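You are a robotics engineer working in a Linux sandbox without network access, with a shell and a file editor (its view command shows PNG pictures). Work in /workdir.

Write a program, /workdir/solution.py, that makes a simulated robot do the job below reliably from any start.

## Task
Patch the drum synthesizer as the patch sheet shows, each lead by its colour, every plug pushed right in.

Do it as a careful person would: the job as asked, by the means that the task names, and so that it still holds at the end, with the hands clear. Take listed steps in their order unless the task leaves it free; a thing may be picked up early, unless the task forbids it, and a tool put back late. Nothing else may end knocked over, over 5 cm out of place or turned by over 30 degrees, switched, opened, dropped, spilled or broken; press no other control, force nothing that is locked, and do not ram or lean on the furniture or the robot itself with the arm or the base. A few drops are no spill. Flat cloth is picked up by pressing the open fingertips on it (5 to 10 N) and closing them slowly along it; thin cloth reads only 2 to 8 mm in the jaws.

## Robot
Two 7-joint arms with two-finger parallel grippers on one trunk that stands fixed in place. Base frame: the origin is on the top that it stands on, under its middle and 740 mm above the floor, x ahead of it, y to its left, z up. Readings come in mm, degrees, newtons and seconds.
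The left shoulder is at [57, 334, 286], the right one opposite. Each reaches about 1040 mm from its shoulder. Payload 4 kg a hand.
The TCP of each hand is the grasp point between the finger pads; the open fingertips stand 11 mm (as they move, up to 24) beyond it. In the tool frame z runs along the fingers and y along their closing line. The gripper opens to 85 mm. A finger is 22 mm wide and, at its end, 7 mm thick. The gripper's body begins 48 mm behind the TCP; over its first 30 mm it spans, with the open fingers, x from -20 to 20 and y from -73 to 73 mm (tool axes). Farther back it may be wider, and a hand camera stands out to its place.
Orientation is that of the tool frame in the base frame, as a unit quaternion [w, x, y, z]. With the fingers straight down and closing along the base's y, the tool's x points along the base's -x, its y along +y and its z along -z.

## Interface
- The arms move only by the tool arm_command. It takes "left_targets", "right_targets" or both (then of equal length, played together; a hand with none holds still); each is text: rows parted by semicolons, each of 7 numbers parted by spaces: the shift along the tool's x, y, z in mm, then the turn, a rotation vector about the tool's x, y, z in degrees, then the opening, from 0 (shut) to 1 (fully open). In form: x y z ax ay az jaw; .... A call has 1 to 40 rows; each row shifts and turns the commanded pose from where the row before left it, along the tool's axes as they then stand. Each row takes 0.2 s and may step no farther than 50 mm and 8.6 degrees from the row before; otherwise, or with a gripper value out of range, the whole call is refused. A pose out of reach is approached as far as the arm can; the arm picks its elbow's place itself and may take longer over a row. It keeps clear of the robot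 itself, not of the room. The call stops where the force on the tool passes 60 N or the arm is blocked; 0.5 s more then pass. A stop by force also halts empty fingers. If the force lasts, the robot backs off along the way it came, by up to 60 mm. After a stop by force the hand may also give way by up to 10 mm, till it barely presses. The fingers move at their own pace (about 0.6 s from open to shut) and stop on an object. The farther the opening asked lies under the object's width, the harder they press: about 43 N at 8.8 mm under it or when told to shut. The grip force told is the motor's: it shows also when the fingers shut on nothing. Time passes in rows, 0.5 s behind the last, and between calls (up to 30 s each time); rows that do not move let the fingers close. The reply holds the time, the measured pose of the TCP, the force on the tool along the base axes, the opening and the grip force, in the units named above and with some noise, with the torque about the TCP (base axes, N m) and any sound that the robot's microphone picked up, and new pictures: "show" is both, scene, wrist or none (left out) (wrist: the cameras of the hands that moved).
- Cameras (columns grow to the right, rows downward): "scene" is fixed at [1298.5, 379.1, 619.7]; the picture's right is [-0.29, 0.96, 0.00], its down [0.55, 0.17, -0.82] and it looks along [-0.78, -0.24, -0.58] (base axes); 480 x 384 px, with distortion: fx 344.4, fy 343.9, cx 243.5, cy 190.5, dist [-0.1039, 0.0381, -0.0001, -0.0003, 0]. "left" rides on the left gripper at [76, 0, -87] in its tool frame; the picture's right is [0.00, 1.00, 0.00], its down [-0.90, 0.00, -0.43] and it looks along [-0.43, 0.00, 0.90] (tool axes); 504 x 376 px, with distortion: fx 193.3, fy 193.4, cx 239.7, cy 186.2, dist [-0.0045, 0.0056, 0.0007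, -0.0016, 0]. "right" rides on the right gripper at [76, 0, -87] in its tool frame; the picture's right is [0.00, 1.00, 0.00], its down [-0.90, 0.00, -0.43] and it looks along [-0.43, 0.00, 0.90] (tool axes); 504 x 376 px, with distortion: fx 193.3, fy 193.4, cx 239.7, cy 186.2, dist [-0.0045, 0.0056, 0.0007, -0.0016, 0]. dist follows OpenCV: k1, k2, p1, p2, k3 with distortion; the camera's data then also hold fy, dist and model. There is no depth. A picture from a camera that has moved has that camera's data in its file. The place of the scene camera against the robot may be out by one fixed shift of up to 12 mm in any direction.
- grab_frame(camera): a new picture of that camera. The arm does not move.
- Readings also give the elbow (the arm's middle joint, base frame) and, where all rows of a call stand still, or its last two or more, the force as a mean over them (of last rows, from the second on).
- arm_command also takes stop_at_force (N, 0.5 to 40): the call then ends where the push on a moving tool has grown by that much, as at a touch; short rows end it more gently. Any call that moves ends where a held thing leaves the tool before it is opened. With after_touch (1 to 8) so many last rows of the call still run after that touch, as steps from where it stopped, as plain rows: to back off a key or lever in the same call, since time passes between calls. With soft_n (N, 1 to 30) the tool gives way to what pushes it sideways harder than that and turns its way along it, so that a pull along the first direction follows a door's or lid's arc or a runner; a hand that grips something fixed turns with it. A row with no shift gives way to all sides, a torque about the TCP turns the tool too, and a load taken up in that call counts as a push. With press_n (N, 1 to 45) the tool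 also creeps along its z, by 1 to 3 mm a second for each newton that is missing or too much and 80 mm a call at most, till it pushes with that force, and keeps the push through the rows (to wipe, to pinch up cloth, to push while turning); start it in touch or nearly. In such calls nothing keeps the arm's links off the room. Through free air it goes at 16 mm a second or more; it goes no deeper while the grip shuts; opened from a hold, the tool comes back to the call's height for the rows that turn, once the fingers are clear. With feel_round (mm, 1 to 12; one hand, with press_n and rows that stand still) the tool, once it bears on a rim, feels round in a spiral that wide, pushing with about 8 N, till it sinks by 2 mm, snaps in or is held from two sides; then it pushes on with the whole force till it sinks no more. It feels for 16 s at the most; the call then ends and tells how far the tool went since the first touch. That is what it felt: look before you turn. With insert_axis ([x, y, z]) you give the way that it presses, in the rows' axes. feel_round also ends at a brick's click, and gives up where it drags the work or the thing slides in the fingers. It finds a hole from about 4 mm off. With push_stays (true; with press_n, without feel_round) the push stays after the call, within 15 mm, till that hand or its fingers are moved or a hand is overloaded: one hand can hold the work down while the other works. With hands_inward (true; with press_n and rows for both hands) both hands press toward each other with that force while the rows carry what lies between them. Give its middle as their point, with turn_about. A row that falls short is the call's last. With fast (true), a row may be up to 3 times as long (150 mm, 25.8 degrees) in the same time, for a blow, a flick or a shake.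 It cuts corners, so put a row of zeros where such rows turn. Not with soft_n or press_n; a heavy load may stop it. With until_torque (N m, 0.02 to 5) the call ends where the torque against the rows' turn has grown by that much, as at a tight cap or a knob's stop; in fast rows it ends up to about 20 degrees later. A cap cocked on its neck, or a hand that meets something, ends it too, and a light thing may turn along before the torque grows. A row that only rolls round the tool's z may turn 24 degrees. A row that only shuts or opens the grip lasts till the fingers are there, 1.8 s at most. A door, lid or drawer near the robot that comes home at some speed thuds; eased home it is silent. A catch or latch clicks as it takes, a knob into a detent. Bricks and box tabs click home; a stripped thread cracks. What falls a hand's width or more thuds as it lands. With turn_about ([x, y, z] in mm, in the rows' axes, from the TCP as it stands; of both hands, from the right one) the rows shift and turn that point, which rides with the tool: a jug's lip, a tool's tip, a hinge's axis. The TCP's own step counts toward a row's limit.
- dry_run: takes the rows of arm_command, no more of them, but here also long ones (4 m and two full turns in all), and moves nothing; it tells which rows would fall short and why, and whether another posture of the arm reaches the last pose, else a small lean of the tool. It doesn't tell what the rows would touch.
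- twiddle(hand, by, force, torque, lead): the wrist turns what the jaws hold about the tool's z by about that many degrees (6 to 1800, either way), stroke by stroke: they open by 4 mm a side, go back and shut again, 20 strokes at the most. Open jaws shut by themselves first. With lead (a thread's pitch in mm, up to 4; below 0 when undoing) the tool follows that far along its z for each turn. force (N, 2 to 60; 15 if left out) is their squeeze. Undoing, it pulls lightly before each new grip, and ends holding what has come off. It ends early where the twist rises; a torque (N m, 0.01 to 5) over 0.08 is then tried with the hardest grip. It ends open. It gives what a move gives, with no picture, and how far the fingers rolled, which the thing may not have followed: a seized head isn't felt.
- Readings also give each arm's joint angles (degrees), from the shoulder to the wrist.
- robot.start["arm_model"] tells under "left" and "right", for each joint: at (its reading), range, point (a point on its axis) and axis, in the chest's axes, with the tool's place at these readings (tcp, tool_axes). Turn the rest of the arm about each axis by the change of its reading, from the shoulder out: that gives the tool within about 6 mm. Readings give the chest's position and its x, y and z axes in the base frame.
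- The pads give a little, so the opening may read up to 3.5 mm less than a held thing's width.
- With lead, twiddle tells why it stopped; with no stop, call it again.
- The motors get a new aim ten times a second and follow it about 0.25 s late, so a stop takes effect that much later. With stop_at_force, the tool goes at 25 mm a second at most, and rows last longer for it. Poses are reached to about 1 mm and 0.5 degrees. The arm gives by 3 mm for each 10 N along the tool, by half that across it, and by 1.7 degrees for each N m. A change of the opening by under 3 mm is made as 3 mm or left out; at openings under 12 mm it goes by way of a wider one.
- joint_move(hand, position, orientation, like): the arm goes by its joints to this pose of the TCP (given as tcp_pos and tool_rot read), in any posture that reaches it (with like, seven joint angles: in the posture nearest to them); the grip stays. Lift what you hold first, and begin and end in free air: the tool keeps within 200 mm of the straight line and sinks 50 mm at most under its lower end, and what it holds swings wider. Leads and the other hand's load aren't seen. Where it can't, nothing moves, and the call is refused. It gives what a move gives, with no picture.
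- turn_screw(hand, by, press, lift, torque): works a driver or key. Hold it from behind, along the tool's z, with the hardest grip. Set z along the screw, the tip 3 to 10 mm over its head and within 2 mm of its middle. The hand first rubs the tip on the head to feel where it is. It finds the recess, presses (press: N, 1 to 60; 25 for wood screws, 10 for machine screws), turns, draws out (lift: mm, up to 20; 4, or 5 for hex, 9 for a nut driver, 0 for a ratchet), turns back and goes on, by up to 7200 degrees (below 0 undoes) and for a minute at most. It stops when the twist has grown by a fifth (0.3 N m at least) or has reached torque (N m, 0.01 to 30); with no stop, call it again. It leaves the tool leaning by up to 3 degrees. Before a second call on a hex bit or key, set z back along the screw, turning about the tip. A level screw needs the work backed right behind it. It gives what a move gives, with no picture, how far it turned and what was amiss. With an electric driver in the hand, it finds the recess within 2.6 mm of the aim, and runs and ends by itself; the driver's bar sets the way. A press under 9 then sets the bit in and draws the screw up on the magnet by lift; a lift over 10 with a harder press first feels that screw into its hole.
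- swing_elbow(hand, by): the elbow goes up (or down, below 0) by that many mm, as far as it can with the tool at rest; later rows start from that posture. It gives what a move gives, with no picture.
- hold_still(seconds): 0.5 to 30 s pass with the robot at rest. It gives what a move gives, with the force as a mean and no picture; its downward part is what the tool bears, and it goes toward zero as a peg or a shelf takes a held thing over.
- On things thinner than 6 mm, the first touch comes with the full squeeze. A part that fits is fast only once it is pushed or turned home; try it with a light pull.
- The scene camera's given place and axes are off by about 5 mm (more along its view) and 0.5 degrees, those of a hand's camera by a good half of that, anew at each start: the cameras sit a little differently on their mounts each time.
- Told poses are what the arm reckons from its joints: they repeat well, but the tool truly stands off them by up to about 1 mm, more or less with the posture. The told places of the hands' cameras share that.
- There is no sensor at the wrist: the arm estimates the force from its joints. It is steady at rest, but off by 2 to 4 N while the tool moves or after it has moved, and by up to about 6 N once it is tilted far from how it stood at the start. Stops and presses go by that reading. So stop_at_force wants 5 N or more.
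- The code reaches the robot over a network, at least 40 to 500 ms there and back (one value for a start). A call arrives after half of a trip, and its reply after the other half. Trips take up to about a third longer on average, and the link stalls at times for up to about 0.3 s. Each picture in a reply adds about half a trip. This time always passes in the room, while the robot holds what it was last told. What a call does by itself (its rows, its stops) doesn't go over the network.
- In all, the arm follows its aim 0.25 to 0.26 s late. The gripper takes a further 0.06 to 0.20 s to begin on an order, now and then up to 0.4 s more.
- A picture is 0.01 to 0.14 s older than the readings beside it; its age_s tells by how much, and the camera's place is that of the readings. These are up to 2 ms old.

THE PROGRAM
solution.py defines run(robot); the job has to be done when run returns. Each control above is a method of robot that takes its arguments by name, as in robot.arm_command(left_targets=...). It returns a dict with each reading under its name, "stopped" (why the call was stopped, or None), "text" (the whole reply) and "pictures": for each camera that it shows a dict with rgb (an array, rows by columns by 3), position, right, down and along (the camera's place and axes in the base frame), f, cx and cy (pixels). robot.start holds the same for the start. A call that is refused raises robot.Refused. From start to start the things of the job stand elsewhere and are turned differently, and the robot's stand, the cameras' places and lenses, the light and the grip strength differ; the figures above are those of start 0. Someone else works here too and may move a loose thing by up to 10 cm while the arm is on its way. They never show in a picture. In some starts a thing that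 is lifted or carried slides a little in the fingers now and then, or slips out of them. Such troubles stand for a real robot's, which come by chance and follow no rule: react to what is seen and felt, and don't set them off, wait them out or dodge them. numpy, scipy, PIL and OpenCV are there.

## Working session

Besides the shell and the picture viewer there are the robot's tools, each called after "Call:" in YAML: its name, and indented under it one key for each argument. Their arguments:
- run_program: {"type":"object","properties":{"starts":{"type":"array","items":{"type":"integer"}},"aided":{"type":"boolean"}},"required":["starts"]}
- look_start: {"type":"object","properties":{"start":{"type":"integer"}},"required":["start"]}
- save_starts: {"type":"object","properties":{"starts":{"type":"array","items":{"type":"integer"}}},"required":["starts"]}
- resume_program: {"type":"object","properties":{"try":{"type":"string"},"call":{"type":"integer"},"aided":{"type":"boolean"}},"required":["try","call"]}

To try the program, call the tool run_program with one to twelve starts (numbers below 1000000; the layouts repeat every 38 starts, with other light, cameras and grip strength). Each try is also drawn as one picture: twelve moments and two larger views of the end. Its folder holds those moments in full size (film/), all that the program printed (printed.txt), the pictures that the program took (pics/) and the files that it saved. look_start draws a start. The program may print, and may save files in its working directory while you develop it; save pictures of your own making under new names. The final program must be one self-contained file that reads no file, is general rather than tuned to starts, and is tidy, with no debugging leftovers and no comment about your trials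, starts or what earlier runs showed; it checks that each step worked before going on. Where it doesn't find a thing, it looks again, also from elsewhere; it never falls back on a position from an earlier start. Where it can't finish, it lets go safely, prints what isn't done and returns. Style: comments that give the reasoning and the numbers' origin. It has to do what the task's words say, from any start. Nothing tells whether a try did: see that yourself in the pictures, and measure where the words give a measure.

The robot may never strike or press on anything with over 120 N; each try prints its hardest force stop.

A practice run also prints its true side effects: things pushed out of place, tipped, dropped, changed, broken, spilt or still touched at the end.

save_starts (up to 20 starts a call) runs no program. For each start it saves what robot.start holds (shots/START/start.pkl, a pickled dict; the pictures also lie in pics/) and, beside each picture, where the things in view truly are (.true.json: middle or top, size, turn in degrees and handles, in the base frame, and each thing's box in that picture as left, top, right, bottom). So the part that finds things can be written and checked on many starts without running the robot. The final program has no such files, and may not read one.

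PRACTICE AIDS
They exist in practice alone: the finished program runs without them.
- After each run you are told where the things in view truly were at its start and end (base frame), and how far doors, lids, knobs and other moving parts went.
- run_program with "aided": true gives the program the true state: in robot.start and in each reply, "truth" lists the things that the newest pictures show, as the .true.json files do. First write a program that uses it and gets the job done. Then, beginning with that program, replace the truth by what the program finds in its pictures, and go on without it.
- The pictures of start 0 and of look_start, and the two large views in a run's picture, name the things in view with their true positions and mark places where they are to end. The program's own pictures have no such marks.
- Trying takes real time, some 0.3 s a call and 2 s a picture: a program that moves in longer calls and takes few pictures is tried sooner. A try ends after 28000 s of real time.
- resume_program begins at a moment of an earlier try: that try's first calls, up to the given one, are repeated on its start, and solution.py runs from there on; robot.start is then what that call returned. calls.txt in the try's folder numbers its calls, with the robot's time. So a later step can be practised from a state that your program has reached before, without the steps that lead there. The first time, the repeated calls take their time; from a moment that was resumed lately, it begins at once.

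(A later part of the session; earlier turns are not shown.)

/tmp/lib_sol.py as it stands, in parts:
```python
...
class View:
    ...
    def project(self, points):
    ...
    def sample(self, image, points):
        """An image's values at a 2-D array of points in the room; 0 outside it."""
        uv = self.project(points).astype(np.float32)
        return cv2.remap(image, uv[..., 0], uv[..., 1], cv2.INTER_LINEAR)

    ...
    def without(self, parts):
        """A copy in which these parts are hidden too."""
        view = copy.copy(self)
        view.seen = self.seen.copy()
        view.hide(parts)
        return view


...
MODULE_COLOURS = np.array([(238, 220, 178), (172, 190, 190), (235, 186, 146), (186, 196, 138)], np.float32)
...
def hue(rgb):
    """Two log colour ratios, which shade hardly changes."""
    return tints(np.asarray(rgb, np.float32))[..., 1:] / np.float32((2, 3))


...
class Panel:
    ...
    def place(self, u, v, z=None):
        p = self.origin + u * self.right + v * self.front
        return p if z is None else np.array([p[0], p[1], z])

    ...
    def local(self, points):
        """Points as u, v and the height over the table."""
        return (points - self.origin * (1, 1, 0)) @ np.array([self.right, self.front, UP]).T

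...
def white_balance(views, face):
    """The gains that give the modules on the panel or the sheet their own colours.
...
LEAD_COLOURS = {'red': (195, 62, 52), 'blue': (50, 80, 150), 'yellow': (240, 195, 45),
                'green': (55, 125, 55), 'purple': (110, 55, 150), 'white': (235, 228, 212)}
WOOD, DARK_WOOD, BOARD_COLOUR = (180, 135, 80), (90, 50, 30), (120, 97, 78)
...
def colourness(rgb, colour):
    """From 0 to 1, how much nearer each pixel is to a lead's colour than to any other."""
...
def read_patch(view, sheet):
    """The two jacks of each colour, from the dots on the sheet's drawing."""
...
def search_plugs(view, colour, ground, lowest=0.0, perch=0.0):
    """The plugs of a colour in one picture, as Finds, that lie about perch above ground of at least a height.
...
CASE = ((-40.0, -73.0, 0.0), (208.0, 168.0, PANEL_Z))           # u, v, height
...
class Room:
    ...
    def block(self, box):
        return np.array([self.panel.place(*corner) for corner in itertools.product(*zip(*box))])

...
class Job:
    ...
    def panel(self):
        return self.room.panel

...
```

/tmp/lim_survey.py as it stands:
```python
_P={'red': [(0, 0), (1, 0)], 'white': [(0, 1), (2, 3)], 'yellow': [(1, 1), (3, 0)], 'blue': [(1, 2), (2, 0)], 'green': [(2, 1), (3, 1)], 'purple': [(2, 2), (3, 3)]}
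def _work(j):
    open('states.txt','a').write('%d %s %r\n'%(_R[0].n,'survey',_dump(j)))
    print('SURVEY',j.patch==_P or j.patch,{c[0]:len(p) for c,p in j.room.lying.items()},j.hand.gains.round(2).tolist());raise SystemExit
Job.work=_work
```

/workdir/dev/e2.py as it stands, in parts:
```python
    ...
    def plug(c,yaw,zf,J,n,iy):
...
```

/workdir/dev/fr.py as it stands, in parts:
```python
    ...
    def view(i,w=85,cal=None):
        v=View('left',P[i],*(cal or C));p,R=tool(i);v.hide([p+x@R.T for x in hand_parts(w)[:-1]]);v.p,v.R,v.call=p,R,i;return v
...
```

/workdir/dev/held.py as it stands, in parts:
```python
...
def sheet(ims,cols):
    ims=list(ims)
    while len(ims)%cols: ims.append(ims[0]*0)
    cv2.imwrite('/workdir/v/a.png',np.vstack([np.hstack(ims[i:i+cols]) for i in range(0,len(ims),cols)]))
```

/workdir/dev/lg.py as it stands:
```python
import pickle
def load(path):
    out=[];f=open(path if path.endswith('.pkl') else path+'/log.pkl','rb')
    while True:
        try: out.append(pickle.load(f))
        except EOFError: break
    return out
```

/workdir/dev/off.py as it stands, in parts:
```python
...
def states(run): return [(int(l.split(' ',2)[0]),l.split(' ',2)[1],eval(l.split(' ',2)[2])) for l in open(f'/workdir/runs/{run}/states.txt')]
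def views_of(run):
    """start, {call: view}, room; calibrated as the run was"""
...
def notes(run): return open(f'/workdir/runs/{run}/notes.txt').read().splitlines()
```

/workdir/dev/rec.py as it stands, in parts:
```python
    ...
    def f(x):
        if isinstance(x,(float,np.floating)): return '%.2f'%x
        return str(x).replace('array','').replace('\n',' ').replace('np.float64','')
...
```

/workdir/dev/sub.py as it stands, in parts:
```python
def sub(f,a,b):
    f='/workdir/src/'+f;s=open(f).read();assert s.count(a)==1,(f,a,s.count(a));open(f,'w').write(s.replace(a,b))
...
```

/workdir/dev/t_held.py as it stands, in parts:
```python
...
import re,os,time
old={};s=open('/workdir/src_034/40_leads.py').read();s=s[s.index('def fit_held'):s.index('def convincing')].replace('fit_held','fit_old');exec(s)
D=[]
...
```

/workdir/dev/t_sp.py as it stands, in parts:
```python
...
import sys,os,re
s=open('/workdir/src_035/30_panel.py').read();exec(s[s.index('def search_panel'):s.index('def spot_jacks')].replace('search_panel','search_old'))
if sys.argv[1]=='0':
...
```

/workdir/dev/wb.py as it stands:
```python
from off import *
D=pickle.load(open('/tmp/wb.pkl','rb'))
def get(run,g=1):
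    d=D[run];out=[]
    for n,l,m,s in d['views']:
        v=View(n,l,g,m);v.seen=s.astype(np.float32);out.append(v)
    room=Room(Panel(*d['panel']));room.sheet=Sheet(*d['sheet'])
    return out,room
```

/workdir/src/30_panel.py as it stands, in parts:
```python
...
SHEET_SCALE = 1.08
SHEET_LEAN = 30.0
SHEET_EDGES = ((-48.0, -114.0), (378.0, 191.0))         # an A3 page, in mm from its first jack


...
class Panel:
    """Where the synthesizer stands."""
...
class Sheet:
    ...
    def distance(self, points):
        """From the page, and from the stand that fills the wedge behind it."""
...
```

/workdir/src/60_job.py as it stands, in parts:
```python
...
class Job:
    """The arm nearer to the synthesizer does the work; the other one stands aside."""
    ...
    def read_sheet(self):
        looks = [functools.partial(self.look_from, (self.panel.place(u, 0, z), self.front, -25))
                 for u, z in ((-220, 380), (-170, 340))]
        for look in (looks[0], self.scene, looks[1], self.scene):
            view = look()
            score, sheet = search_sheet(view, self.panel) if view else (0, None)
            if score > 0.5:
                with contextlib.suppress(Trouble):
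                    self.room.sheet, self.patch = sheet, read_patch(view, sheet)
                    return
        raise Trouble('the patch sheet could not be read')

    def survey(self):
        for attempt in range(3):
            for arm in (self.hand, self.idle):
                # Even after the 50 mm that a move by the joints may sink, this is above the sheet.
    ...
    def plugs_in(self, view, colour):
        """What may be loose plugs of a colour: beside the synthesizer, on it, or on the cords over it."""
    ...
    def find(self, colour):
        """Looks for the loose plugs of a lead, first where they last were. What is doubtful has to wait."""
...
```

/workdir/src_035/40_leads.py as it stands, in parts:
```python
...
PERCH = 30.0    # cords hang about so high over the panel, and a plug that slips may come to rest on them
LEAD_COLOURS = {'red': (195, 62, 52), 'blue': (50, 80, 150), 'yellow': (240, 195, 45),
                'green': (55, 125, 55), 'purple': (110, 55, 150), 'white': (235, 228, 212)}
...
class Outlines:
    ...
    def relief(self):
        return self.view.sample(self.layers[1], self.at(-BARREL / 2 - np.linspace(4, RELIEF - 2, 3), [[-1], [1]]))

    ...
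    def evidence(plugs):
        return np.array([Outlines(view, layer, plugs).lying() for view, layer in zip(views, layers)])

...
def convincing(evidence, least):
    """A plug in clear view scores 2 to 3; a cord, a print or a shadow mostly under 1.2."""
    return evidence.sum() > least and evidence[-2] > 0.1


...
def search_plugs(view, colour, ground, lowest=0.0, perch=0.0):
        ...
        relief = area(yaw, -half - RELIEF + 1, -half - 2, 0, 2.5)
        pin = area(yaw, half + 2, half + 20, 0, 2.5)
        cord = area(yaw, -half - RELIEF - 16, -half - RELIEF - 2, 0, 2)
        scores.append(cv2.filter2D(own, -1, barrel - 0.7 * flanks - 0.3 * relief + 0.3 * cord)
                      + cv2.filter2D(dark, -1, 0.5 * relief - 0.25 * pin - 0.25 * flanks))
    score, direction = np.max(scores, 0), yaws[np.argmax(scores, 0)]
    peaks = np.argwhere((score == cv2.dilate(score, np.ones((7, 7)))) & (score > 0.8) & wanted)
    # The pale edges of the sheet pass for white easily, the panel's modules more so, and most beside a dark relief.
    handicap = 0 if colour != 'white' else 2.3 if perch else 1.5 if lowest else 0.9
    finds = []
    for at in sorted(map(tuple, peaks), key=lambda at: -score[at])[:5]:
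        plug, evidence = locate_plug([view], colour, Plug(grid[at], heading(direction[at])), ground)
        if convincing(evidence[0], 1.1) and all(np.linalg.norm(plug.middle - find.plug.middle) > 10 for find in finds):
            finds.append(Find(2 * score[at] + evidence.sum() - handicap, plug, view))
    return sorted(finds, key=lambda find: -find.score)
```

```bash
cd /workdir/dev; cat > t_wb.py <<'E'
from wb import *
cv2.setNumThreads(1)
out={}
runs=[r for r in D if r[:3] in('041','042','030','025')][int(sys.argv[1])::2]
for run in runs:
    V,room=get(run)
    a=white_balance(V[:3],room.panel);b=white_balance([V[3]],room.sheet)
    for name,g in [('A',a)]+[(k,b/b[1]*a[1]*np.exp(k*np.array([0.06,0,-0.065]))) for k in (-0.5,0,0.5,1)]:
        W,_=get(run,g.astype(np.float32));res={}
        for c in LEAD_COLOURS:
            res[c]=[]
            for i in (4,5):
                if i==4 and c in('blue','purple','green'): continue
                if i==5 and c=='red': continue
                w=W[i].without([room.block(CASE),room.sheet.corners])
                res[c]+=[(float(f.score),room.panel.local(f.plug.middle)) for f in search_plugs(w,c,room.ground)]
        out[run,name]=res
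pickle.dump(out,open(f'/tmp/wbr{sys.argv[1]}.pkl','wb'))
E
time (OMP_NUM_THREADS=1 python t_wb.py 0 & OMP_NUM_THREADS=1 python t_wb.py 1; wait); cat > t_wb2.py <<'E'
import pickle,numpy as np
R={}
for k in (0,1): R.update(pickle.load(open(f'/tmp/wbr{k}.pkl','rb')))
np.set_printoptions(precision=2,suppress=True,linewidth=200)
names=list(dict.fromkeys(k[1] for k in R));runs=sorted({k[0] for k in R})
for c in ('red','white','blue','green','yellow','purple'):
    for n in names:
        S=np.array([(sorted([s for s,_ in R[r,n][c]])[::-1]+[0,0,0])[:3] for r in runs])
        print(c,n,'first: mean %.2f min %.2f'%(S[:,0].mean(),S[:,0].min()),'sure',(S[:,:2]>3.8).sum(),'/',2*len(S),'mean2 %.2f'%S[:,:2].mean(),'third max',np.sort(S[:,2])[::-1][:3])
for r in ('041_start2012','042_start1035','042_start2047'):
    for n in names: print(r,n,{c[0]:np.round(sorted([s for s,_ in v])[::-1][:3],1).tolist() for c,v in R[r,n].items()})
E
python t_wb2.py
```

```text
Still running in the background as job /tmp/bash_jobs.1000/8051b328ffc2 (pid 16950).
```

```bash
cat /tmp/bash_jobs.1000/8051b328ffc2/stdout; tail -4 /tmp/bash_jobs.1000/8051b328ffc2/stderr
```

```text
red A first: mean 5.45 min 3.73 sure 85 / 92 mean2 5.18 third max [3.16 3.09 0.  ]
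red -0.5 first: mean 4.85 min 0.00 sure 75 / 92 mean2 4.17 third max [3. 0. 0.]
red 0 first: mean 5.05 min 0.00 sure 78 / 92 mean2 4.57 third max [3.08 0.   0.  ]
red 0.5 first: mean 5.29 min 3.53 sure 80 / 92 mean2 4.85 third max [3.11 0.   0.  ]
red 1 first: mean 5.43 min 3.66 sure 85 / 92 mean2 5.12 third max [3.16 0.   0.  ]
white A first: mean 5.18 min 0.00 sure 84 / 92 mean2 4.82 third max [3.14 2.86 2.61]
white -0.5 first: mean 5.33 min 4.72 sure 86 / 92 mean2 5.01 third max [3.18 3.11 3.09]
white 0 first: mean 5.37 min 4.73 sure 86 / 92 mean2 4.99 third max [3.2  3.11 3.11]
white 0.5 first: mean 5.37 min 4.72 sure 86 / 92 mean2 5.01 third max [3.14 3.09 3.08]
white 1 first: mean 5.33 min 4.67 sure 86 / 92 mean2 4.96 third max [3.22 2.97 2.92]
blue A first: mean 5.21 min 0.00 sure 90 / 92 mean2 5.13 third max [0. 0. 0.]
blue -0.5 first: mean 5.97 min 5.70 sure 92 / 92 mean2 5.93 third max [0. 0. 0.]
blue 0 first: mean 5.88 min 5.58 sure 92 / 92 mean2 5.83 third max [0. 0. 0.]
blue 0.5 first: mean 5.71 min 5.35 sure 92 / 92 mean2 5.65 third max [0. 0. 0.]
blue 1 first: mean 5.43 min 4.94 sure 92 / 92 mean2 5.35 third max [0. 0. 0.]
green A first: mean 4.61 min 3.68 sure 87 / 92 mean2 4.49 third max [0. 0. 0.]
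green -0.5 first: mean 4.91 min 4.20 sure 92 / 92 mean2 4.80 third max [0. 0. 0.]
green 0 first: mean 4.88 min 4.14 sure 92 / 92 mean2 4.77 third max [0. 0. 0.]
green 0.5 first: mean 4.78 min 4.01 sure 91 / 92 mean2 4.67 third max [0. 0. 0.]
green 1 first: mean 4.66 min 3.79 sure 89 / 92 mean2 4.54 third max [0. 0. 0.]
yellow A first: mean 5.54 min 0.00 sure 88 / 92 mean2 5.29 third max [0. 0. 0.]
yellow -0.5 first: mean 4.22 min 0.00 sure 67 / 92 mean2 3.77 third max [0. 0. 0.]
yellow 0 first: mean 4.76 min 0.00 sure 77 / 92 mean2 4.44 third max [0. 0. 0.]
yellow 0.5 first: mean 5.11 min 0.00 sure 85 / 92 mean2 4.80 third max [0. 0. 0.]
yellow 1 first: mean 5.44 min 0.00 sure 87 / 92 mean2 5.15 third max [0. 0. 0.]
purple A first: mean 5.08 min 3.17 sure 88 / 92 mean2 4.88 third max [0. 0. 0.]
purple -0.5 first: mean 5.47 min 4.93 sure 92 / 92 mean2 5.29 third max [0. 0. 0.]
purple 0 first: mean 5.40 min 4.84 sure 92 / 92 mean2 5.22 third max [0. 0. 0.]
purple 0.5 first: mean 5.31 min 4.73 sure 92 / 92 mean2 5.12 third max [0. 0. 0.]
purple 1 first: mean 5.17 min 4.57 sure 92 / 92 mean2 4.97 third max [0. 0. 0.]
041_start2012 A {'r': [5.2, 4.0], 'b': [4.4, 4.4], 'y': [4.1], 'g': [3.7, 3.5], 'p': [4.2, 3.4], 'w': [4.5, 4.3]}
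041_start2012 -0.5 {'r': [4.9], 'b': [5.7, 5.7], 'y': [], 'g': [4.2, 4.0], 'p': [4.9, 4.3], 'w': [4.7, 4.7]}
041_start2012 0 {'r': [5.0, 3.5], 'b': [5.6, 5.6], 'y': [], 'g': [4.1, 3.9], 'p': [4.8, 4.2], 'w': [4.8, 4.7]}
041_start2012 0.5 {'r': [5.1, 3.7], 'b': [5.3, 5.3], 'y': [], 'g': [4.0, 3.8], 'p': [4.7, 4.0], 'w': [4.8, 4.7]}
041_start2012 1 {'r': [5.2, 3.8], 'b': [4.9, 4.9], 'y': [3.5], 'g': [3.8, 3.6], 'p': [4.6, 3.8], 'w': [4.7, 4.6]}
042_start1035 A {'r': [6.0, 5.7], 'b': [], 'y': [5.8, 5.7], 'g': [4.1, 3.9], 'p': [3.2, 3.1], 'w': []}
042_start1035 -0.5 {'r': [5.1, 5.0], 'b': [6.1, 6.1], 'y': [3.5], 'g': [4.9, 4.8], 'p': [5.4, 5.1], 'w': [5.3, 5.0]}
042_start1035 0 {'r': [5.3, 5.2], 'b': [6.0, 6.0], 'y': [3.9, 3.5], 'g': [4.9, 4.7], 'p': [5.3, 4.9], 'w': [5.3, 5.0]}
042_start1035 0.5 {'r': [5.5, 5.4], 'b': [5.8, 5.7], 'y': [4.3, 3.9], 'g': [4.8, 4.6], 'p': [5.2, 4.9], 'w': [5.3, 5.0]}
042_start1035 1 {'r': [5.7, 5.6], 'b': [5.4, 5.4], 'y': [4.6, 4.3], 'g': [4.6, 4.4], 'p': [5.0, 4.8], 'w': [5.3, 5.0]}
042_start2047 A {'r': [5.8, 5.7], 'b': [5.2, 5.2], 'y': [5.1, 4.6], 'g': [4.8, 4.5], 'p': [4.5, 4.0], 'w': [4.9, 4.8]}
042_start2047 -0.5 {'r': [5.3, 5.0], 'b': [6.0, 5.9], 'y': [3.7], 'g': [5.2, 5.0], 'p': [5.0, 4.6], 'w': [5.1, 5.0]}
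042_start2047 0 {'r': [5.5, 5.2], 'b': [6.0, 5.9], 'y': [4.1, 3.4], 'g': [5.1, 4.9], 'p': [4.9, 4.5], 'w': [5.1, 5.1]}
042_start2047 0.5 {'r': [5.7, 5.5], 'b': [5.7, 5.7], 'y': [4.5, 3.9], 'g': [5.0, 4.8], 'p': [4.8, 4.3], 'w': [5.1, 5.0]}
042_start2047 1 {'r': [5.8, 5.7], 'b': [5.4, 5.4], 'y': [4.9, 4.4], 'g': [4.9, 4.6], 'p': [4.6, 4.1], 'w': [5.0, 4.9]}
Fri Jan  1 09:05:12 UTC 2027

real	12m50.537s
user	24m45.928s
sys	0m7.892s
```

```bash
cd /workdir/dev; cat > t_q.py <<'E'
from wb import *
from PIL import Image
R={}
for k in (0,1): R.update(pickle.load(open(f'/tmp/wbr{k}.pkl','rb')))
runs=sorted({k[0] for k in R});ims=[]
for r in runs:
    y=(sorted([s for s,_ in R[r,1]['yellow']])[::-1]+[0,0])[:2]
    if y[1]<4.3:
        V,room=get(r);a=white_balance(V[:3],room.panel);b=white_balance([V[3]],room.sheet)
        g=(b/b[1]*a[1]*np.exp([0.06,0,-0.065])).astype(np.float32);v=V[5]
        cols=[v.sample(v.rgb,np.array([[room.panel.place(u,vv,18)]]))[0,0] for u,vv in ((-274,144),(-236,100),(-200,180))]
        print(r,np.round(y,1),np.round([s for s,_ in R[r,'A']['yellow']],1),[c.round() for c in cols],[(c*g).round() for c in cols],[round(float(colourness((c*g)[None,None],'yellow')[0,0]),2) for c in cols])
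        x,yy=v.project(room.panel.place(-220,110,18)).astype(int)
        ims.append(np.clip(v.rgb*g,0,255).astype(np.uint8)[yy-60:yy+60,x-110:x+110])
ims+= [ims[0]*0]*(-len(ims)%3)
a=np.vstack([np.hstack(ims[i:i+3]) for i in range(0,len(ims),3)])
Image.fromarray(a).resize((a.shape[1]*2,a.shape[0]*2),Image.LANCZOS).save('../v/a.png')
print({k:hue(np.array(v)).round(2).tolist() for k,v in list(LEAD_COLOURS.items())+[('wood',WOOD),('dark',DARK_WOOD),('board',BOARD_COLOUR)]+list(enumerate(MODULE_COLOURS))})
E
python t_q.py
```

```text
025_start49 [0 0] [] [array([236., 220., 100.], dtype=float32), array([236., 222., 107.], dtype=float32), array([125., 114., 104.], dtype=float32)] [array([243., 222.,  96.], dtype=float32), array([243., 223., 103.], dtype=float32), array([129., 114., 101.], dtype=float32)] [0.0, 0.0, 0.0]
025_start57 [4.9 3.8] [4.8 3.7] [array([246., 220.,  82.], dtype=float32), array([248., 222.,  87.], dtype=float32), array([185., 177., 169.], dtype=float32)] [array([249., 209.,  72.], dtype=float32), array([251., 211.,  76.], dtype=float32), array([187., 169., 148.], dtype=float32)] [0.79, 0.61, 0.0]
025_start58 [4.3 0. ] [4.9 4.4] [array([255., 236., 100.], dtype=float32), array([255., 238., 104.], dtype=float32), array([253., 249., 233.], dtype=float32)] [array([226., 210.,  88.], dtype=float32), array([226., 212.,  91.], dtype=float32), array([225., 222., 205.], dtype=float32)] [0.02, 0.0, 0.0]
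041_start2012 [3.5 0. ] [4.1] [array([223., 218., 103.], dtype=float32), array([224., 222., 111.], dtype=float32), array([159., 158., 159.], dtype=float32)] [array([217., 188.,  78.], dtype=float32), array([218., 192.,  83.], dtype=float32), array([155., 136., 119.], dtype=float32)] [0.1, 0.0, 0.0]
041_start2014 [4.7 3.9] [4.9 4.2] [array([255., 252., 109.], dtype=float32), array([255., 250., 107.], dtype=float32), array([246., 235., 220.], dtype=float32)] [array([226., 218.,  88.], dtype=float32), array([226., 216.,  86.], dtype=float32), array([218., 203., 177.], dtype=float32)] [0.13, 0.17, 0.0]
042_start1035 [4.6 4.3] [5.8 5.7] [array([255., 249., 109.], dtype=float32), array([255., 252., 112.], dtype=float32), array([240., 231., 218.], dtype=float32)] [array([217., 214.,  90.], dtype=float32), array([217., 217.,  92.], dtype=float32), array([204., 199., 179.], dtype=float32)] [0.0, 0.0, 0.0]
{'red': [1.1699999570846558, -0.5899999737739563], 'blue': [-0.9599999785423279, -0.10999999940395355], 'yellow': [1.4900000095367432, 0.7300000190734863], 'green': [0.0, 0.949999988079071], 'purple': [-0.2800000011920929, -0.9900000095367432], 'white': [0.10000000149011612, 0.029999999329447746], 'wood': [0.7400000095367432, 0.12999999523162842], 'dark': [0.8899999856948853, -0.07000000029802322], 'board': [0.3799999952316284, 0.0], 0: [0.27000001072883606, 0.07999999821186066], 1: [-0.09000000357627869, 0.05999999865889549], 2: [0.44999998807907104, 0.0], 3: [0.2800000011920929, 0.25]}
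```

View /workdir/v/a.png

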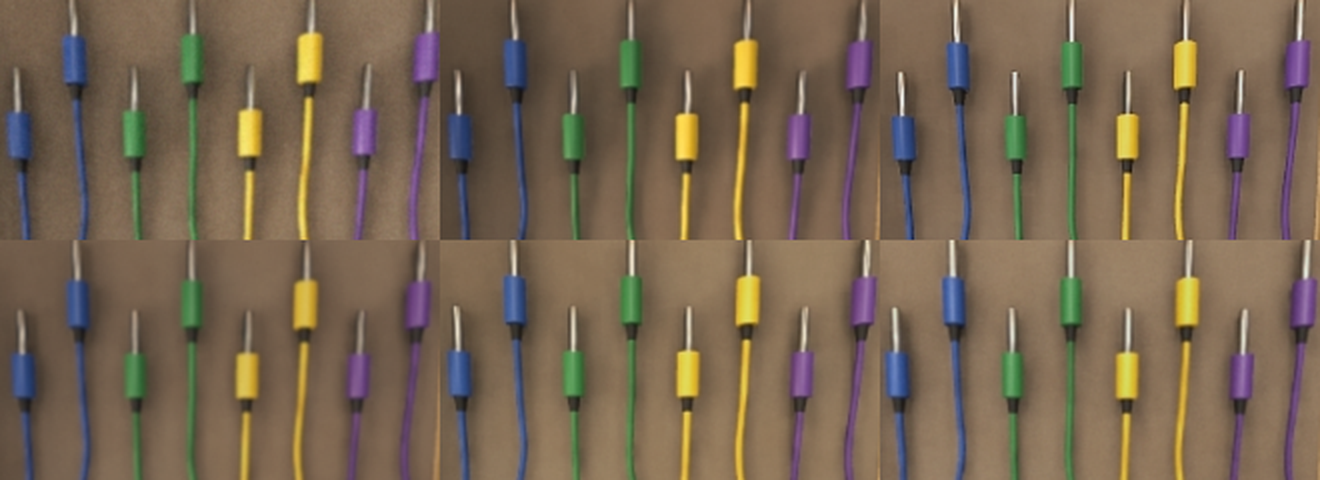

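```bash
cd /workdir/dev; cat > t_wb3.py <<'E'
from wb import *
import off
cv2.setNumThreads(1)
out={}
runs=[r for r in D if r[:3] in('041','042','030','025')][int(sys.argv[1])::2]
for run in runs:
    V,room=get(run)
    a=white_balance(V[:3],room.panel);b=white_balance([V[3]],room.sheet)
    W,_=get(run,(b/b[1]*a[1]*np.exp([0.06,0,-0.065])).astype(np.float32))
    for ref in ((240,203,60),(240,208,72)):
        LEAD_COLOURS['yellow']=ref;res=[]
        for i in (4,5):
            w=W[i].without([room.block(CASE),room.sheet.corners])
            res+=[(float(f.score),room.panel.local(f.plug.middle)) for f in search_plugs(w,'yellow',room.ground)]
        # how yellow the rest of the table side looks
        w=W[4].without([room.block(CASE),room.sheet.corners])
        c=colourness(w.rgb,'yellow')[w.seen>0.5]
        try: ok=read_patch(V[3],room.sheet)
        except Trouble: ok=None
        out[run,ref]=res,(c>0.5).mean(),c.mean(),ok
pickle.dump(out,open(f'/tmp/wby{sys.argv[1]}.pkl','wb'))
E
time (OMP_NUM_THREADS=1 python t_wb3.py 0 & OMP_NUM_THREADS=1 python t_wb3.py 1; wait); python - <<'E'
import pickle,numpy as np
R={}
for k in (0,1): R.update(pickle.load(open(f'/tmp/wby{k}.pkl','rb')))
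np.set_printoptions(precision=3,suppress=True,linewidth=200)
names=list(dict.fromkeys(k[1] for k in R));runs=sorted({k[0] for k in R})
for n in names:
    S=np.array([(sorted([s for s,_ in R[r,n][0]])[::-1]+[0,0,0])[:3] for r in runs])
    print(n,'sure',(S[:,:2]>3.8).sum(),'mean %.2f'%S[:,:2].mean(),np.sort(S[:,1])[:5],'third',np.sort(S[:,2])[::-1][:3],np.sort([R[r,n][1] for r in runs])[::-1][:4],np.sort([R[r,n][2] for r in runs])[::-1][:4],len({str(sorted(R[r,n][3].items())) if R[r,n][3] else None for r in runs}))
E
```

```text
(240, 203, 60) sure 90 mean 5.90 [0.    3.674 5.057 5.071 5.19 ] third [3.882 3.686 3.552] [0. 0. 0. 0.] [0. 0. 0. 0.] 1
(240, 208, 72) sure 92 mean 6.19 [4.173 4.65  5.644 5.713 5.846] third [4.039 3.888 3.886] [0.001 0.    0.    0.   ] [0.001 0.001 0.    0.   ] 1
real	1m16.737s
user	2m25.902s
sys	0m1.326s
```

```bash
cd /workdir/dev; python - <<'E'
import pickle,numpy as np
R={}
for k in (0,1): R.update(pickle.load(open(f'/tmp/wby{k}.pkl','rb')))
np.set_printoptions(precision=0,suppress=True,linewidth=200)
for (r,n),v in R.items():
    L=sorted(v[0],key=lambda x:-x[0])
    if len(L)>2 and L[2][0]>3.3: print(r,n,[(round(s,1),p) for s,p in L[1:4]])
E
cat t_miss.py | head -30; ls /tmp/*.pkl; head -20 mkfind.py
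```

```text
025_start47 (240, 208, 72) [(6.2, array([-237.,  100.,   18.])), (3.6, array([-273.,  107.,   21.]))]
030_start60 (240, 203, 60) [(5.6, array([-237.,  101.,   19.])), (3.4, array([-273.,  107.,   24.]))]
030_start60 (240, 208, 72) [(5.9, array([-237.,  101.,   19.])), (3.7, array([-273.,  107.,   22.]))]
030_start70 (240, 208, 72) [(6.4, array([-236.,  100.,   19.])), (3.6, array([-236.,   62.,   18.]))]
041_start2006 (240, 208, 72) [(6.5, array([-236.,  100.,   19.])), (3.7, array([-237.,   61.,   18.]))]
041_start2021 (240, 208, 72) [(6.2, array([-274.,  145.,   19.])), (3.7, array([-273.,  107.,   21.]))]
042_start2042 (240, 208, 72) [(5.7, array([-237.,  100.,   19.])), (3.7, array([-274.,  107.,   21.]))]
042_start2055 (240, 203, 60) [(6.7, array([-274.,  147.,   19.])), (3.9, array([-236.,   63.,   18.]))]
042_start2055 (240, 208, 72) [(6.8, array([-274.,  147.,   19.])), (4.0, array([-236.,   63.,   19.])), (3.8, array([-273.,  109.,   21.]))]
042_start2088 (240, 208, 72) [(6.3, array([-237.,  100.,   18.])), (3.8, array([-274.,  108.,   21.])), (3.6, array([-237.,   62.,   18.]))]
025_start63 (240, 208, 72) [(6.3, array([-237.,  101.,   20.])), (3.7, array([-274.,  108.,   21.]))]
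030_start61 (240, 203, 60) [(5.8, array([-237.,  103.,   20.])), (3.4, array([-273.,  109.,   22.]))]
030_start61 (240, 208, 72) [(6.0, array([-237.,  103.,   20.])), (3.8, array([-273.,  109.,   22.]))]
030_start68 (240, 208, 72) [(6.1, array([-236.,   98.,   21.])), (3.6, array([-273.,  104.,   21.]))]
030_start92 (240, 208, 72) [(6.1, array([-237.,  101.,   19.])), (3.7, array([-274.,  107.,   20.]))]
041_start2000 (240, 203, 60) [(5.9, array([-237.,  101.,   19.])), (3.7, array([-273.,  107.,   22.])), (3.4, array([-237.,   62.,   18.]))]
041_start2000 (240, 208, 72) [(6.0, array([-237.,  101.,   19.])), (3.9, array([-274.,  107.,   21.])), (3.8, array([-237.,   62.,   18.]))]
041_start2026 (240, 203, 60) [(6.4, array([-237.,  101.,   18.])), (3.6, array([-274.,  107.,   22.]))]
041_start2026 (240, 208, 72) [(6.6, array([-237.,  101.,   18.])), (3.9, array([-274.,  107.,   21.]))]
041_start2074 (240, 208, 72) [(6.2, array([-237.,  101.,   19.])), (3.6, array([-274.,  107.,   21.]))]
042_start2081 (240, 208, 72) [(6.4, array([-237.,  100.,   19.])), (3.7, array([-237.,   61.,   18.]))]
from fr import *
ims=[]
for run,cases,truth in (('034_start1061',[('red',(1,0),858,861),('red',(1,0),974,977)],{(1,0):(536,174),(2,3):(674,116),(3,0):(616,253),(0,1):(529,102)}),
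   ('034_start1063',[('yellow',(1,1),380,383),('yellow',(1,1),393,396),('yellow',(1,1),458,461),('yellow',(1,1),471,474),('red',(1,0),870,873),('red',(1,0),883,886)],{(1,0):(505,141),(2,3):(643,84),(3,0):(584,221),(0,0):(466,101)})):
    G,view,room,C=frames(run);print(run,C,[room.panel.jack(j)[:2]-t for j,t in truth.items()])
    j=Job.__new__(Job);j.room=room;p0=room.panel
    for colour,jack,a,b in cases:
        V=[view(a,14),view(b,14)];pitch=np.degrees(np.arctan2(V[0].R[2,0],-V[0].R[2,2]));lean=min((63,58,53,48,44),key=lambda l:abs(l-90-pitch))
        g=Grasp(lean,bite=6.5);room.panel=p0;T=[]
        for v in V:
            js=spot_jacks(v,room.panel,4);ok=j.follow_panel(v,jack);T.append(v.in_tool(v.p,v.R));h=fit_held(T,colour,g.held())
            print(' ',v.call,colour,'pitch %.1f'%pitch,'jacks',len(js),jack in js,'panel moved',room.panel.jack(jack)-p0.jack(jack),'held',h.middle-g.held().middle,h.tip-g.held().tip,'%.1f'%(upright(h,UP,0).pitch-lean+90))
        for t in T: ims.append(draw(t,[(h,(0,255,0)),(g.held(),(255,255,0))],h.middle+h.axis*12,46,5))
sheet_of(ims,4)
/tmp/007_start0.pkl
/tmp/008_start10.pkl
/tmp/008_start19.pkl
/tmp/008_start4.pkl
/tmp/F.pkl
/tmp/aim22.pkl
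/tmp/c0.pkl
/tmp/c1.pkl
/tmp/cands0.pkl
/tmp/cands1.pkl
/tmp/d0.pkl
/tmp/d1.pkl
/tmp/find22.pkl
/tmp/held.pkl
/tmp/held030.pkl
/tmp/held22.pkl
/tmp/ins24.pkl
/tmp/j1.pkl
/tmp/pan0.pkl
/tmp/pan1.pkl
/tmp/paneltruth.pkl
/tmp/ref22.pkl
/tmp/seat22.pkl
/tmp/var0.pkl
/tmp/var1.pkl
/tmp/wb.pkl
/tmp/wbr0.pkl
/tmp/wbr1.pkl
/tmp/wby0.pkl
/tmp/wby1.pkl
exec(open('/workdir/dev/off.py').read())
import re
out=[]
for run in sys.argv[2:]:
    st,B,room=views_of(run);S=states(run);P=room.panel;N=notes(run);last={}
    for n,v in B.items():
        for t in v.truth or []:
            if 'plug' not in t['name'] and 'lead' not in t['name']:
                c=np.array(t['centre']);k=t['name']
                if k in last and np.linalg.norm(c-last[k])>3 and 'knob' not in k: print(run,n,k,last[k],c)
                last[k]=c
    for i,(n,col,d) in enumerate(S):
        end=S[i+1][0] if i+1<len(S) else 10**9
        stop=min([int(l.split()[0][1:]) for l in N if l.startswith('#') and l.split()[2] in('plan','TROUBLE') and n<int(l.split()[0][1:])<=end]+[end])
        for m,v in B.items():
            if n<m<=stop and v.name=='left':
                T=[(np.array(t['centre']),t['tilt']) for t in v.truth if 'plug' in t['name'] and not(62<t['centre'][2]<72 and t['tilt']<10)]
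                out.append((run,m,col,d['seated'],T))
pickle.dump(out,open(sys.argv[1],'wb'));print(len(out),set(last))
```

```bash
cd /workdir/dev; python - <<'E'
from sub import *
sub('30_panel.py',"""SHEET_LEAN = 30.0
""","""SHEET_LEAN = 30.0
SHEET_TINT = np.float32((1.06, 1.0, 0.94))              # its colours against those of the glossy panel
""")
sub('60_job.py',"""                    self.room.sheet, self.patch = sheet, read_patch(view, sheet)
                    return
""","""                    self.room.sheet, self.patch = sheet, read_patch(view, sheet)
                    # Glare can bleach the whole panel, so the matt sheet has the last word on the colour cast.
                    if view.name == self.hand.name:
                        cast = white_balance([view], sheet) * SHEET_TINT
                        self.hand.gains = self.hand.gains * cast / cast[1]
                    return
""")
sub('40_leads.py',"'yellow': (240, 195, 45)","'yellow': (240, 203, 60)")
sub('40_leads.py',"""        if convincing(evidence[0], 1.1) and all(np.linalg.norm(plug.middle - find.plug.middle) > 10 for find in finds):
""","""        # The cord behind a plug can pass for a second one that shares its relief.
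        apart = all(find.plug.distance(np.array([plug.middle, plug.tail])).min() > 2 for find in finds)
        if apart and convincing(evidence[0], 1.1):
""")
E
cat > t_y.py <<'E'
from off import *
import os
cv2.setNumThreads(1)
runs=sorted(d.split('/')[-2] for d in glob.glob('/workdir/runs/030*/')+glob.glob('/workdir/runs/025*/'))[int(sys.argv[1])::2]
for run in runs:
    try: st,B,room=views_of(run);S=states(run);N=notes(run)
    except Exception as e: continue
    j=Job.__new__(Job);j.room=room;cnt=0
    for i,(n,col,d) in enumerate(S):
        if 'yellow' not in d['seated'].values() or col=='inspect': continue
        end=S[i+1][0] if i+1<len(S) else 10**9
        stop=min([int(l.split()[0][1:]) for l in N if l.startswith('#') and l.split()[2] in('plan','TROUBLE') and n<int(l.split()[0][1:])<=end]+[end])
        room.panel=Panel(*d['panel']);room.seated=d['seated'];j.patch=d['patch']
        for m,v in [(m,v) for m,v in B.items() if n<m<=stop and v.name!='scene'][:2 if col=='yellow' else 1]:
            if col!='yellow' and cnt>3: continue
            cnt+=1;res=[]
            for ref in ((240,195,45),(240,203,60)):
                LEAD_COLOURS['yellow']=ref
                res.append([(round(float(f.score),1),room.panel.local(f.plug.middle).round().astype(int).tolist()) for f in j.plugs_in(v,'yellow')])
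            if any(res): print(run[4:],m,col,list(d['seated'].values()).count('yellow'),*res,flush=True)
E
time (OMP_NUM_THREADS=1 timeout 400 python t_y.py 0 > /tmp/y0 & OMP_NUM_THREADS=1 timeout 400 python t_y.py 1 > /tmp/y1; wait); cat /tmp/y0 /tmp/y1 | tr -d '[],' | cut -c1-150
```

```text
start47 290 yellow 1 (5.7 -140 75 19) (6.0 -140 75 20)
start47 296 yellow 1 (5.8 -141 71 20) (5.9 -141 71 20)
start50 347 yellow 1 (5.9 -139 75 20) (6.1 -139 75 20)
start50 352 yellow 1 (5.8 -141 70 19) (6.0 -141 70 20)
start53 334 yellow 1 (5.9 -135 73 20) (6.2 -135 73 20)
start53 341 yellow 1 (6.0 -137 69 20) (6.0 -137 71 22) (3.6 -106 47 20) (2.9 -45 8 26)
start55 321 yellow 1 (5.7 -134 72 19) (6.0 -133 72 19)
start55 328 yellow 1 (5.8 -136 67 19) (5.9 -136 67 19)
start55 435 purple 2  (2.8 93 -26 93)
start57 294 yellow 1 (5.7 -174 129 18) (6.0 -174 129 18)
start57 300 yellow 1 (5.9 -174 130 18) (6.3 -174 130 18)
start59 322 yellow 1 (6.0 -126 69 20) (6.2 -126 69 19)
start59 329 yellow 1 (5.8 -129 64 20) (6.0 -129 64 20)
start59 427 purple 2  (3.1 87 -25 94)
start60 330 yellow 1 (5.8 -132 73 21) (6.0 -132 72 20)
start60 336 yellow 1 (5.8 -135 67 19) (5.8 -135 67 20) (3.2 -54 19 28)
start62 390 yellow 1 (5.9 -133 73 19) (6.2 -133 73 20)
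start62 396 yellow 1 (5.8 -136 68 20) (6.0 -137 67 20)
start62 500 purple 2  (3.1 91 -25 90)
start65 310 yellow 1 (5.9 -134 73 20) (6.2 -134 73 19)
start65 324 yellow 1 (5.9 -133 73 20) (6.1 -134 73 20)
start65 338 yellow 1 (5.9 -134 72 20) (6.2 -134 73 20)
start65 345 yellow 1 (5.8 -135 70 18) (6.1 -135 70 18)
start68 296 yellow 1 (5.8 -142 71 19) (6.1 -142 71 18)
start68 302 yellow 1 (5.8 -143 67 20) (6.0 -143 68 21)
start71 192 yellow 1 (6.0 -218 103 20) (6.2 -218 103 19)
start71 196 yellow 1 (6.1 -218 104 18) (6.2 -219 104 19)
start71 211 yellow 1 (6.1 -218 102 21) (6.2 -218 102 22)
start71 215 yellow 1 (6.0 -218 104 18) (6.2 -219 104 18)
start71 236 yellow 1 (6.0 -231 118 21) (6.2 -232 118 20)
start71 240 yellow 1 (5.8 -231 119 19) (6.1 -231 119 19)
start71 259 yellow 1 (6.0 -232 119 20) (3.3 -197 104 24) (6.1 -232 119 21)
start71 263 yellow 1 (5.7 -231 121 19) (6.1 -232 120 20)
start92 308 yellow 1 (5.7 -129 70 20) (6.0 -129 70 20)
start92 314 yellow 1 (5.7 -132 65 20) (5.8 -132 65 20)
start92 416 purple 2  (2.9 87 -25 95)
start49 857 yellow 1 (5.5 -154 83 18) (6.0 -154 83 19)
start49 863 yellow 1 (5.9 -156 84 18) (6.2 -156 84 18)
start49 881 yellow 1 (5.6 -155 83 18) (6.1 -155 83 19)
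start49 886 yellow 1 (5.8 -156 84 18) (6.1 -156 85 18)
start49 910 yellow 1 (5.5 -210 80 18) (5.9 -210 80 18)
start49 915 yellow 1 (5.7 -209 78 18) (6.1 -209 78 18)
start49 984 yellow 1 (4.3 111 24 71) (4.7 111 25 72)
start49 1007 yellow 1 (4.7 107 29 73) (4.9 107 29 73)
start49 1012 yellow 1 (3.3 106 28 79) (3.9 105 28 79)
start49 1032 yellow 1 (4.8 107 29 73) (5.1 107 29 73)
start49 1037 yellow 1 (3.0 105 32 76) (3.6 105 28 82)
start49 1057 yellow 1 (4.8 107 29 73) (5.1 107 29 73)
start49 1062 yellow 1  (3.5 108 34 69)
start49 1082 yellow 1 (4.8 107 29 73) (5.0 107 29 73)
start49 1087 yellow 1 (3.0 107 37 70) (3.6 108 35 69)
start49 1107 yellow 1 (4.9 107 29 73) (5.1 107 29 73)
start49 1112 yellow 1 (3.0 107 37 70) (3.7 107 36 71)
start49 1132 yellow 1 (4.9 107 29 73) (5.1 107 29 73)
start49 1137 yellow 1 (3.0 106 35 69) (3.6 108 35 69)
start51 306 yellow 1 (5.0 -129 69 18) (5.7 -129 69 18)
start51 312 yellow 1 (5.7 -133 65 18) (6.0 -132 65 19)
start54 294 yellow 1 (5.7 -126 69 20) (6.0 -126 69 21)
start54 301 yellow 1 (5.8 -129 63 20) (6.0 -129 63 20)
start56 312 yellow 1 (5.8 -133 74 19) (6.0 -133 74 20)
start56 319 yellow 1 (5.9 -137 68 19) (6.0 -136 68 19)
start58 488 yellow 1 (5.4 -152 115 18) (6.1 -152 115 18)
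start58 492 yellow 1 (5.3 -152 116 18) (5.9 -152 115 19)
start58 1132 yellow 1 (3.4 200 -12 74) (3.5 281 -25 8) (3.1 238 -18 13) (3.8 200 -12 74)
start58 1136 yellow 1 (3.5 283 -43 18) (3.4 280 -40 8) (3.1 240 -25 13) (3.6 200 -12 74) (3.8 280 -40 7) (3.7 283 -43 18) (3.4 240 -24 13) (3.0 265 -5
start58 1182 yellow 1 (3.7 200 -13 74) (3.3 284 -20 7) (3.3 241 -14 13) (4.0 201 -13 74)
start58 1186 yellow 1 (3.5 281 -40 8) (3.5 200 -12 74) (3.8 281 -40 9) (3.0 264 -57 16)
start58 1226 yellow 1 (3.8 201 -12 74) (3.6 201 -12 74) (3.4 284 -19 8) (3.4 291 -31 8) (3.3 240 -14 12) (4.2 200 -13 74)
start58 1230 yellow 1 (4.0 276 -40 18) (4.2 276 -40 18) (3.8 280 -41 7) (3.3 240 -24 13)
start58 1251 yellow 1 (4.5 91 39 71) (4.8 92 38 72)
start58 1255 yellow 1 (5.1 268 15 11) (4.8 262 12 10) (3.2 320 12 12) (3.1 265 -21 11)
start58 1270 yellow 1 (3.4 266 -40 12) (3.4 278 -18 11) (3.7 278 -18 11) (3.6 265 -40 12)
start58 1274 yellow 1 (3.5 290 -39 8) (3.7 289 -39 11) (3.2 239 -25 13) (3.8 200 -12 74)
start58 1302 yellow 1 (3.8 200 -12 74) (3.4 283 -19 8) (3.2 287 -29 12) (3.2 240 -15 12) (4.1 201 -12 74)
start58 1307 yellow 1 (4.0 90 49 69) (3.3 234 39 12) (4.0 90 49 69)
start58 1415 yellow 1 (4.3 92 41 76) (3.2 114 22 70) (4.4 92 41 76) (3.6 114 20 70)
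start58 1420 yellow 1 (5.3 269 7 9) (5.5 268 7 9) (3.7 288 -19 10)
start58 1441 yellow 1 (3.8 261 -15 9) (3.7 263 -19 25) (4.0 262 -16 8) (3.7 269 -18 22)
start58 1445 yellow 1 (3.9 272 -41 21) (3.9 265 -37 9) (4.4 262 -34 11) (4.2 274 -41 20)
start58 1469 yellow 1 (4.7 87 44 69) (3.9 205 -17 74) (4.7 89 42 70) (4.1 204 -16 74)
start58 1473 yellow 1 (5.2 266 10 10) (3.5 286 -16 9) (5.5 266 10 9) (3.8 286 -16 10)
start58 1488 yellow 1 (3.8 261 -15 9) (3.4 267 -18 23) (4.0 262 -15 9) (3.5 267 -18 23)
start58 1492 yellow 1 (4.1 275 -41 18) (3.3 238 -25 11) (4.6 274 -42 19) (4.6 263 -35 11)
start63 296 yellow 1 (5.8 -138 75 19) (6.1 -138 75 19)
start63 303 yellow 1 (6.1 -139 71 19) (6.1 -139 71 20)
start61 356 yellow 1 (5.6 -133 76 20) (5.9 -133 76 20)
start61 362 yellow 1 (5.9 -135 71 20) (6.0 -135 71 20)
start67 340 yellow 1 (5.6 -135 73 20) (6.0 -135 73 20)
start67 345 yellow 1 (5.9 -137 69 20) (6.1 -137 69 20)
start67 485 purple 2  (3.8 99 -34 79)
start70 330 yellow 1 (6.0 -129 71 20) (6.3 -129 71 20)
start70 336 yellow 1 (6.0 -132 66 19) (6.2 -132 65 19)
start70 448 purple 2 (2.9 86 -23 97) (3.2 91 -25 92)
start85 308 yellow 1 (5.7 -133 71 18) (6.0 -133 71 18)
start85 313 yellow 1 (6.0 -136 66 19) (6.1 -136 66 19)
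start96 302 yellow 1 (5.4 -131 71 19) (5.8 -130 71 19)
start96 307 yellow 1 (5.6 -134 66 19) (5.8 -134 66 19)
real	3m22.125s
user	5m9.803s
sys	0m3.781s
```

```bash
cd /workdir/dev; python - <<'E'
from sub import *
sub('40_leads.py',"""    handicap = 0 if colour != 'white' else 2.3 if perch else 1.5 if lowest else 0.9
""","""    # Blur thickens the bright yellow cord.
    handicap = {'white': 2.3 if perch else 1.5 if lowest else 0.9, 'yellow': 0.3}.get(colour, 0)
""")
E
python mock.py | tail -1; cd ..; ./b.sh dev/rec.py /tmp/lim_survey.py
```

```text
12 1074.0444295018915 []
```

Call:
run_program:
  starts: [1035,2012,2000]
  aided: true

```text
start 1035: the program ran to its end; ended at 91 s after 53 calls; force stops 0; side effects: none; picture: runs/043_start1035/film.png
truly, at the start (base frame, mm): synth lead middle [585.0, 469.0, 3.0]; synth lead plug middle [682.0, 348.0, 7.0], turned 45.0 degrees; synth lead plug middle [677.0, 407.0, 7.0], turned 45.0 degrees; synth lead middle [453.0, 67.0, 14.0]; synth lead plug middle [546.0, -58.0, 18.0], turned 43.0 degrees; synth lead plug middle [542.0, 2.0, 18.0], turned 43.0 degrees; synth lead middle [343.0, -35.0, 14.0]; synth lead plug middle [436.0, -160.0, 18.0], turned 43.0 degrees; synth lead plug middle [432.0, -101.0, 18.0], turned 43.0 degrees; synth lead middle [398.0, 16.0, 14.0]; synth lead plug middle [491.0, -109.0, 18.0], turned 43.0 degrees; synth lead plug middle [487.0, -50.0, 18.0], turned 43.0 degrees; synth lead middle [578.0, 589.0, 3.0]; synth lead plug middle [672.0, 465.0, 7.0], turned 43.0 degrees; synth lead plug middle [668.0, 524.0, 7.0], turned 43.0 degrees; synth lead middle [288.0, -86.0, 14.0]
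truly, at the end (base frame, mm): synth lead middle [585.0, 469.0, 3.0]; synth lead plug middle [682.0, 348.0, 7.0], turned 45.0 degrees; synth lead plug middle [677.0, 407.0, 7.0], turned 45.0 degrees; synth lead middle [453.0, 67.0, 14.0]; synth lead plug middle [546.0, -58.0, 18.0], turned 43.0 degrees; synth lead plug middle [542.0, 2.0, 18.0], turned 43.0 degrees; synth lead middle [343.0, -35.0, 14.0]; synth lead plug middle [436.0, -160.0, 18.0], turned 43.0 degrees; synth lead plug middle [432.0, -101.0, 18.0], turned 43.0 degrees; synth lead middle [398.0, 16.0, 14.0]; synth lead plug middle [491.0, -109.0, 18.0], turned 43.0 degrees; synth lead plug middle [487.0, -50.0, 18.0], turned 43.0 degrees; synth lead middle [578.0, 589.0, 3.0]; synth lead plug middle [672.0, 465.0, 7.0], turned 43.0 degrees; synth lead plug middle [668.0, 524.0, 7.0], turned 43.0 degrees; synth lead middle [288.0, -86.0, 14.0]
0 troubles; SURVEY True {'r': 2, 'w': 2, 'y': 2, 'b': 2, 'g': 2, 'p': 2} [0.8600000143051147, 0.8600000143051147, 0.8299999833106995] ; real 118 cpu 19

start 2012: the program ran to its end; ended at 72 s after 52 calls; force stops 0; side effects: none; picture: runs/043_start2012/film.png
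truly, at the start (base frame, mm): synth lead middle [490.0, 488.0, 5.0]; synth lead plug middle [623.0, 406.0, 7.0], turned -126.0 degrees; synth lead plug middle [591.0, 496.0, 7.0], turned -82.0 degrees; synth lead middle [438.0, 72.0, 14.0]; synth lead plug middle [536.0, -49.0, 18.0], turned 45.0 degrees; synth lead plug middle [530.0, 11.0, 18.0], turned 45.0 degrees; synth lead middle [332.0, -34.0, 14.0]; synth lead plug middle [430.0, -155.0, 18.0], turned 45.0 degrees; synth lead plug middle [424.0, -96.0, 18.0], turned 45.0 degrees; synth lead middle [386.0, 19.0, 14.0]; synth lead plug middle [483.0, -102.0, 18.0], turned 45.0 degrees; synth lead plug middle [477.0, -43.0, 18.0], turned 45.0 degrees; synth lead middle [587.0, 570.0, 3.0]; synth lead plug middle [698.0, 465.0, 7.0], turned 53.0 degrees; synth lead plug middle [684.0, 515.0, 7.0], turned 54.0 degrees; synth lead middle [279.0, -87.0, 14.0]
truly, at the end (base frame, mm): synth lead middle [490.0, 488.0, 5.0]; synth lead plug middle [623.0, 406.0, 7.0], turned -126.0 degrees; synth lead plug middle [591.0, 496.0, 7.0], turned -82.0 degrees; synth lead middle [438.0, 72.0, 14.0]; synth lead plug middle [536.0, -49.0, 18.0], turned 45.0 degrees; synth lead plug middle [530.0, 11.0, 18.0], turned 45.0 degrees; synth lead middle [332.0, -34.0, 14.0]; synth lead plug middle [430.0, -155.0, 18.0], turned 45.0 degrees; synth lead plug middle [424.0, -96.0, 18.0], turned 45.0 degrees; synth lead middle [386.0, 19.0, 14.0]; synth lead plug middle [483.0, -102.0, 18.0], turned 45.0 degrees; synth lead plug middle [477.0, -43.0, 18.0], turned 45.0 degrees; synth lead middle [587.0, 570.0, 3.0]; synth lead plug middle [698.0, 465.0, 7.0], turned 53.0 degrees; synth lead plug middle [684.0, 515.0, 7.0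], turned 54.0 degrees; synth lead middle [279.0, -87.0, 14.0]
0 troubles; SURVEY True {'r': 1, 'w': 2, 'y': 1, 'b': 2, 'g': 0, 'p': 2} [0.9700000286102295, 0.8700000047683716, 0.7599999904632568] ; real 100 cpu 20

start 2000: the program ran to its end; ended at 92 s after 51 calls; force stops 0; side effects: none; picture: runs/043_start2000/film.png
truly, at the start (base frame, mm): synth lead middle [515.0, 476.0, 3.0]; synth lead plug middle [644.0, 390.0, 7.0], turned 62.0 degrees; synth lead plug middle [620.0, 445.0, 7.0], turned 62.0 degrees; synth lead middle [435.0, 52.0, 14.0]; synth lead plug middle [533.0, -68.0, 18.0], turned 46.0 degrees; synth lead plug middle [527.0, -9.0, 18.0], turned 45.0 degrees; synth lead middle [330.0, -55.0, 14.0]; synth lead plug middle [428.0, -175.0, 18.0], turned 46.0 degrees; synth lead plug middle [422.0, -116.0, 18.0], turned 45.0 degrees; synth lead middle [383.0, -1.0, 14.0]; synth lead plug middle [481.0, -122.0, 18.0], turned 46.0 degrees; synth lead plug middle [474.0, -62.0, 18.0], turned 45.0 degrees; synth lead middle [691.0, 542.0, 3.0]; synth lead plug middle [751.0, 399.0, 7.0], turned 29.0 degrees; synth lead plug middle [761.0, 457.0, 7.0], turned 29.0 degrees; synth lead middle [277.0, -108.0, 14.0]
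truly, at the end (base frame, mm): synth lead middle [515.0, 476.0, 3.0]; synth lead plug middle [644.0, 390.0, 7.0], turned 62.0 degrees; synth lead plug middle [620.0, 445.0, 7.0], turned 62.0 degrees; synth lead middle [435.0, 52.0, 14.0]; synth lead plug middle [533.0, -68.0, 18.0], turned 46.0 degrees; synth lead plug middle [527.0, -9.0, 18.0], turned 45.0 degrees; synth lead middle [330.0, -55.0, 14.0]; synth lead plug middle [428.0, -175.0, 18.0], turned 46.0 degrees; synth lead plug middle [422.0, -116.0, 18.0], turned 45.0 degrees; synth lead middle [383.0, -1.0, 14.0]; synth lead plug middle [481.0, -122.0, 18.0], turned 46.0 degrees; synth lead plug middle [474.0, -62.0, 18.0], turned 45.0 degrees; synth lead middle [691.0, 542.0, 3.0]; synth lead plug middle [751.0, 399.0, 7.0], turned 29.0 degrees; synth lead plug middle [761.0, 457.0, 7.0], turned 29.0 degrees; synth lead middle [277.0, -108.0, 14.0]
0 troubles; SURVEY True {'r': 2, 'w': 2, 'y': 2, 'b': 2, 'g': 2, 'p': 2} [1.6100000143051147, 1.5399999618530273, 1.3899999856948853] ; real 110 cpu 14
```

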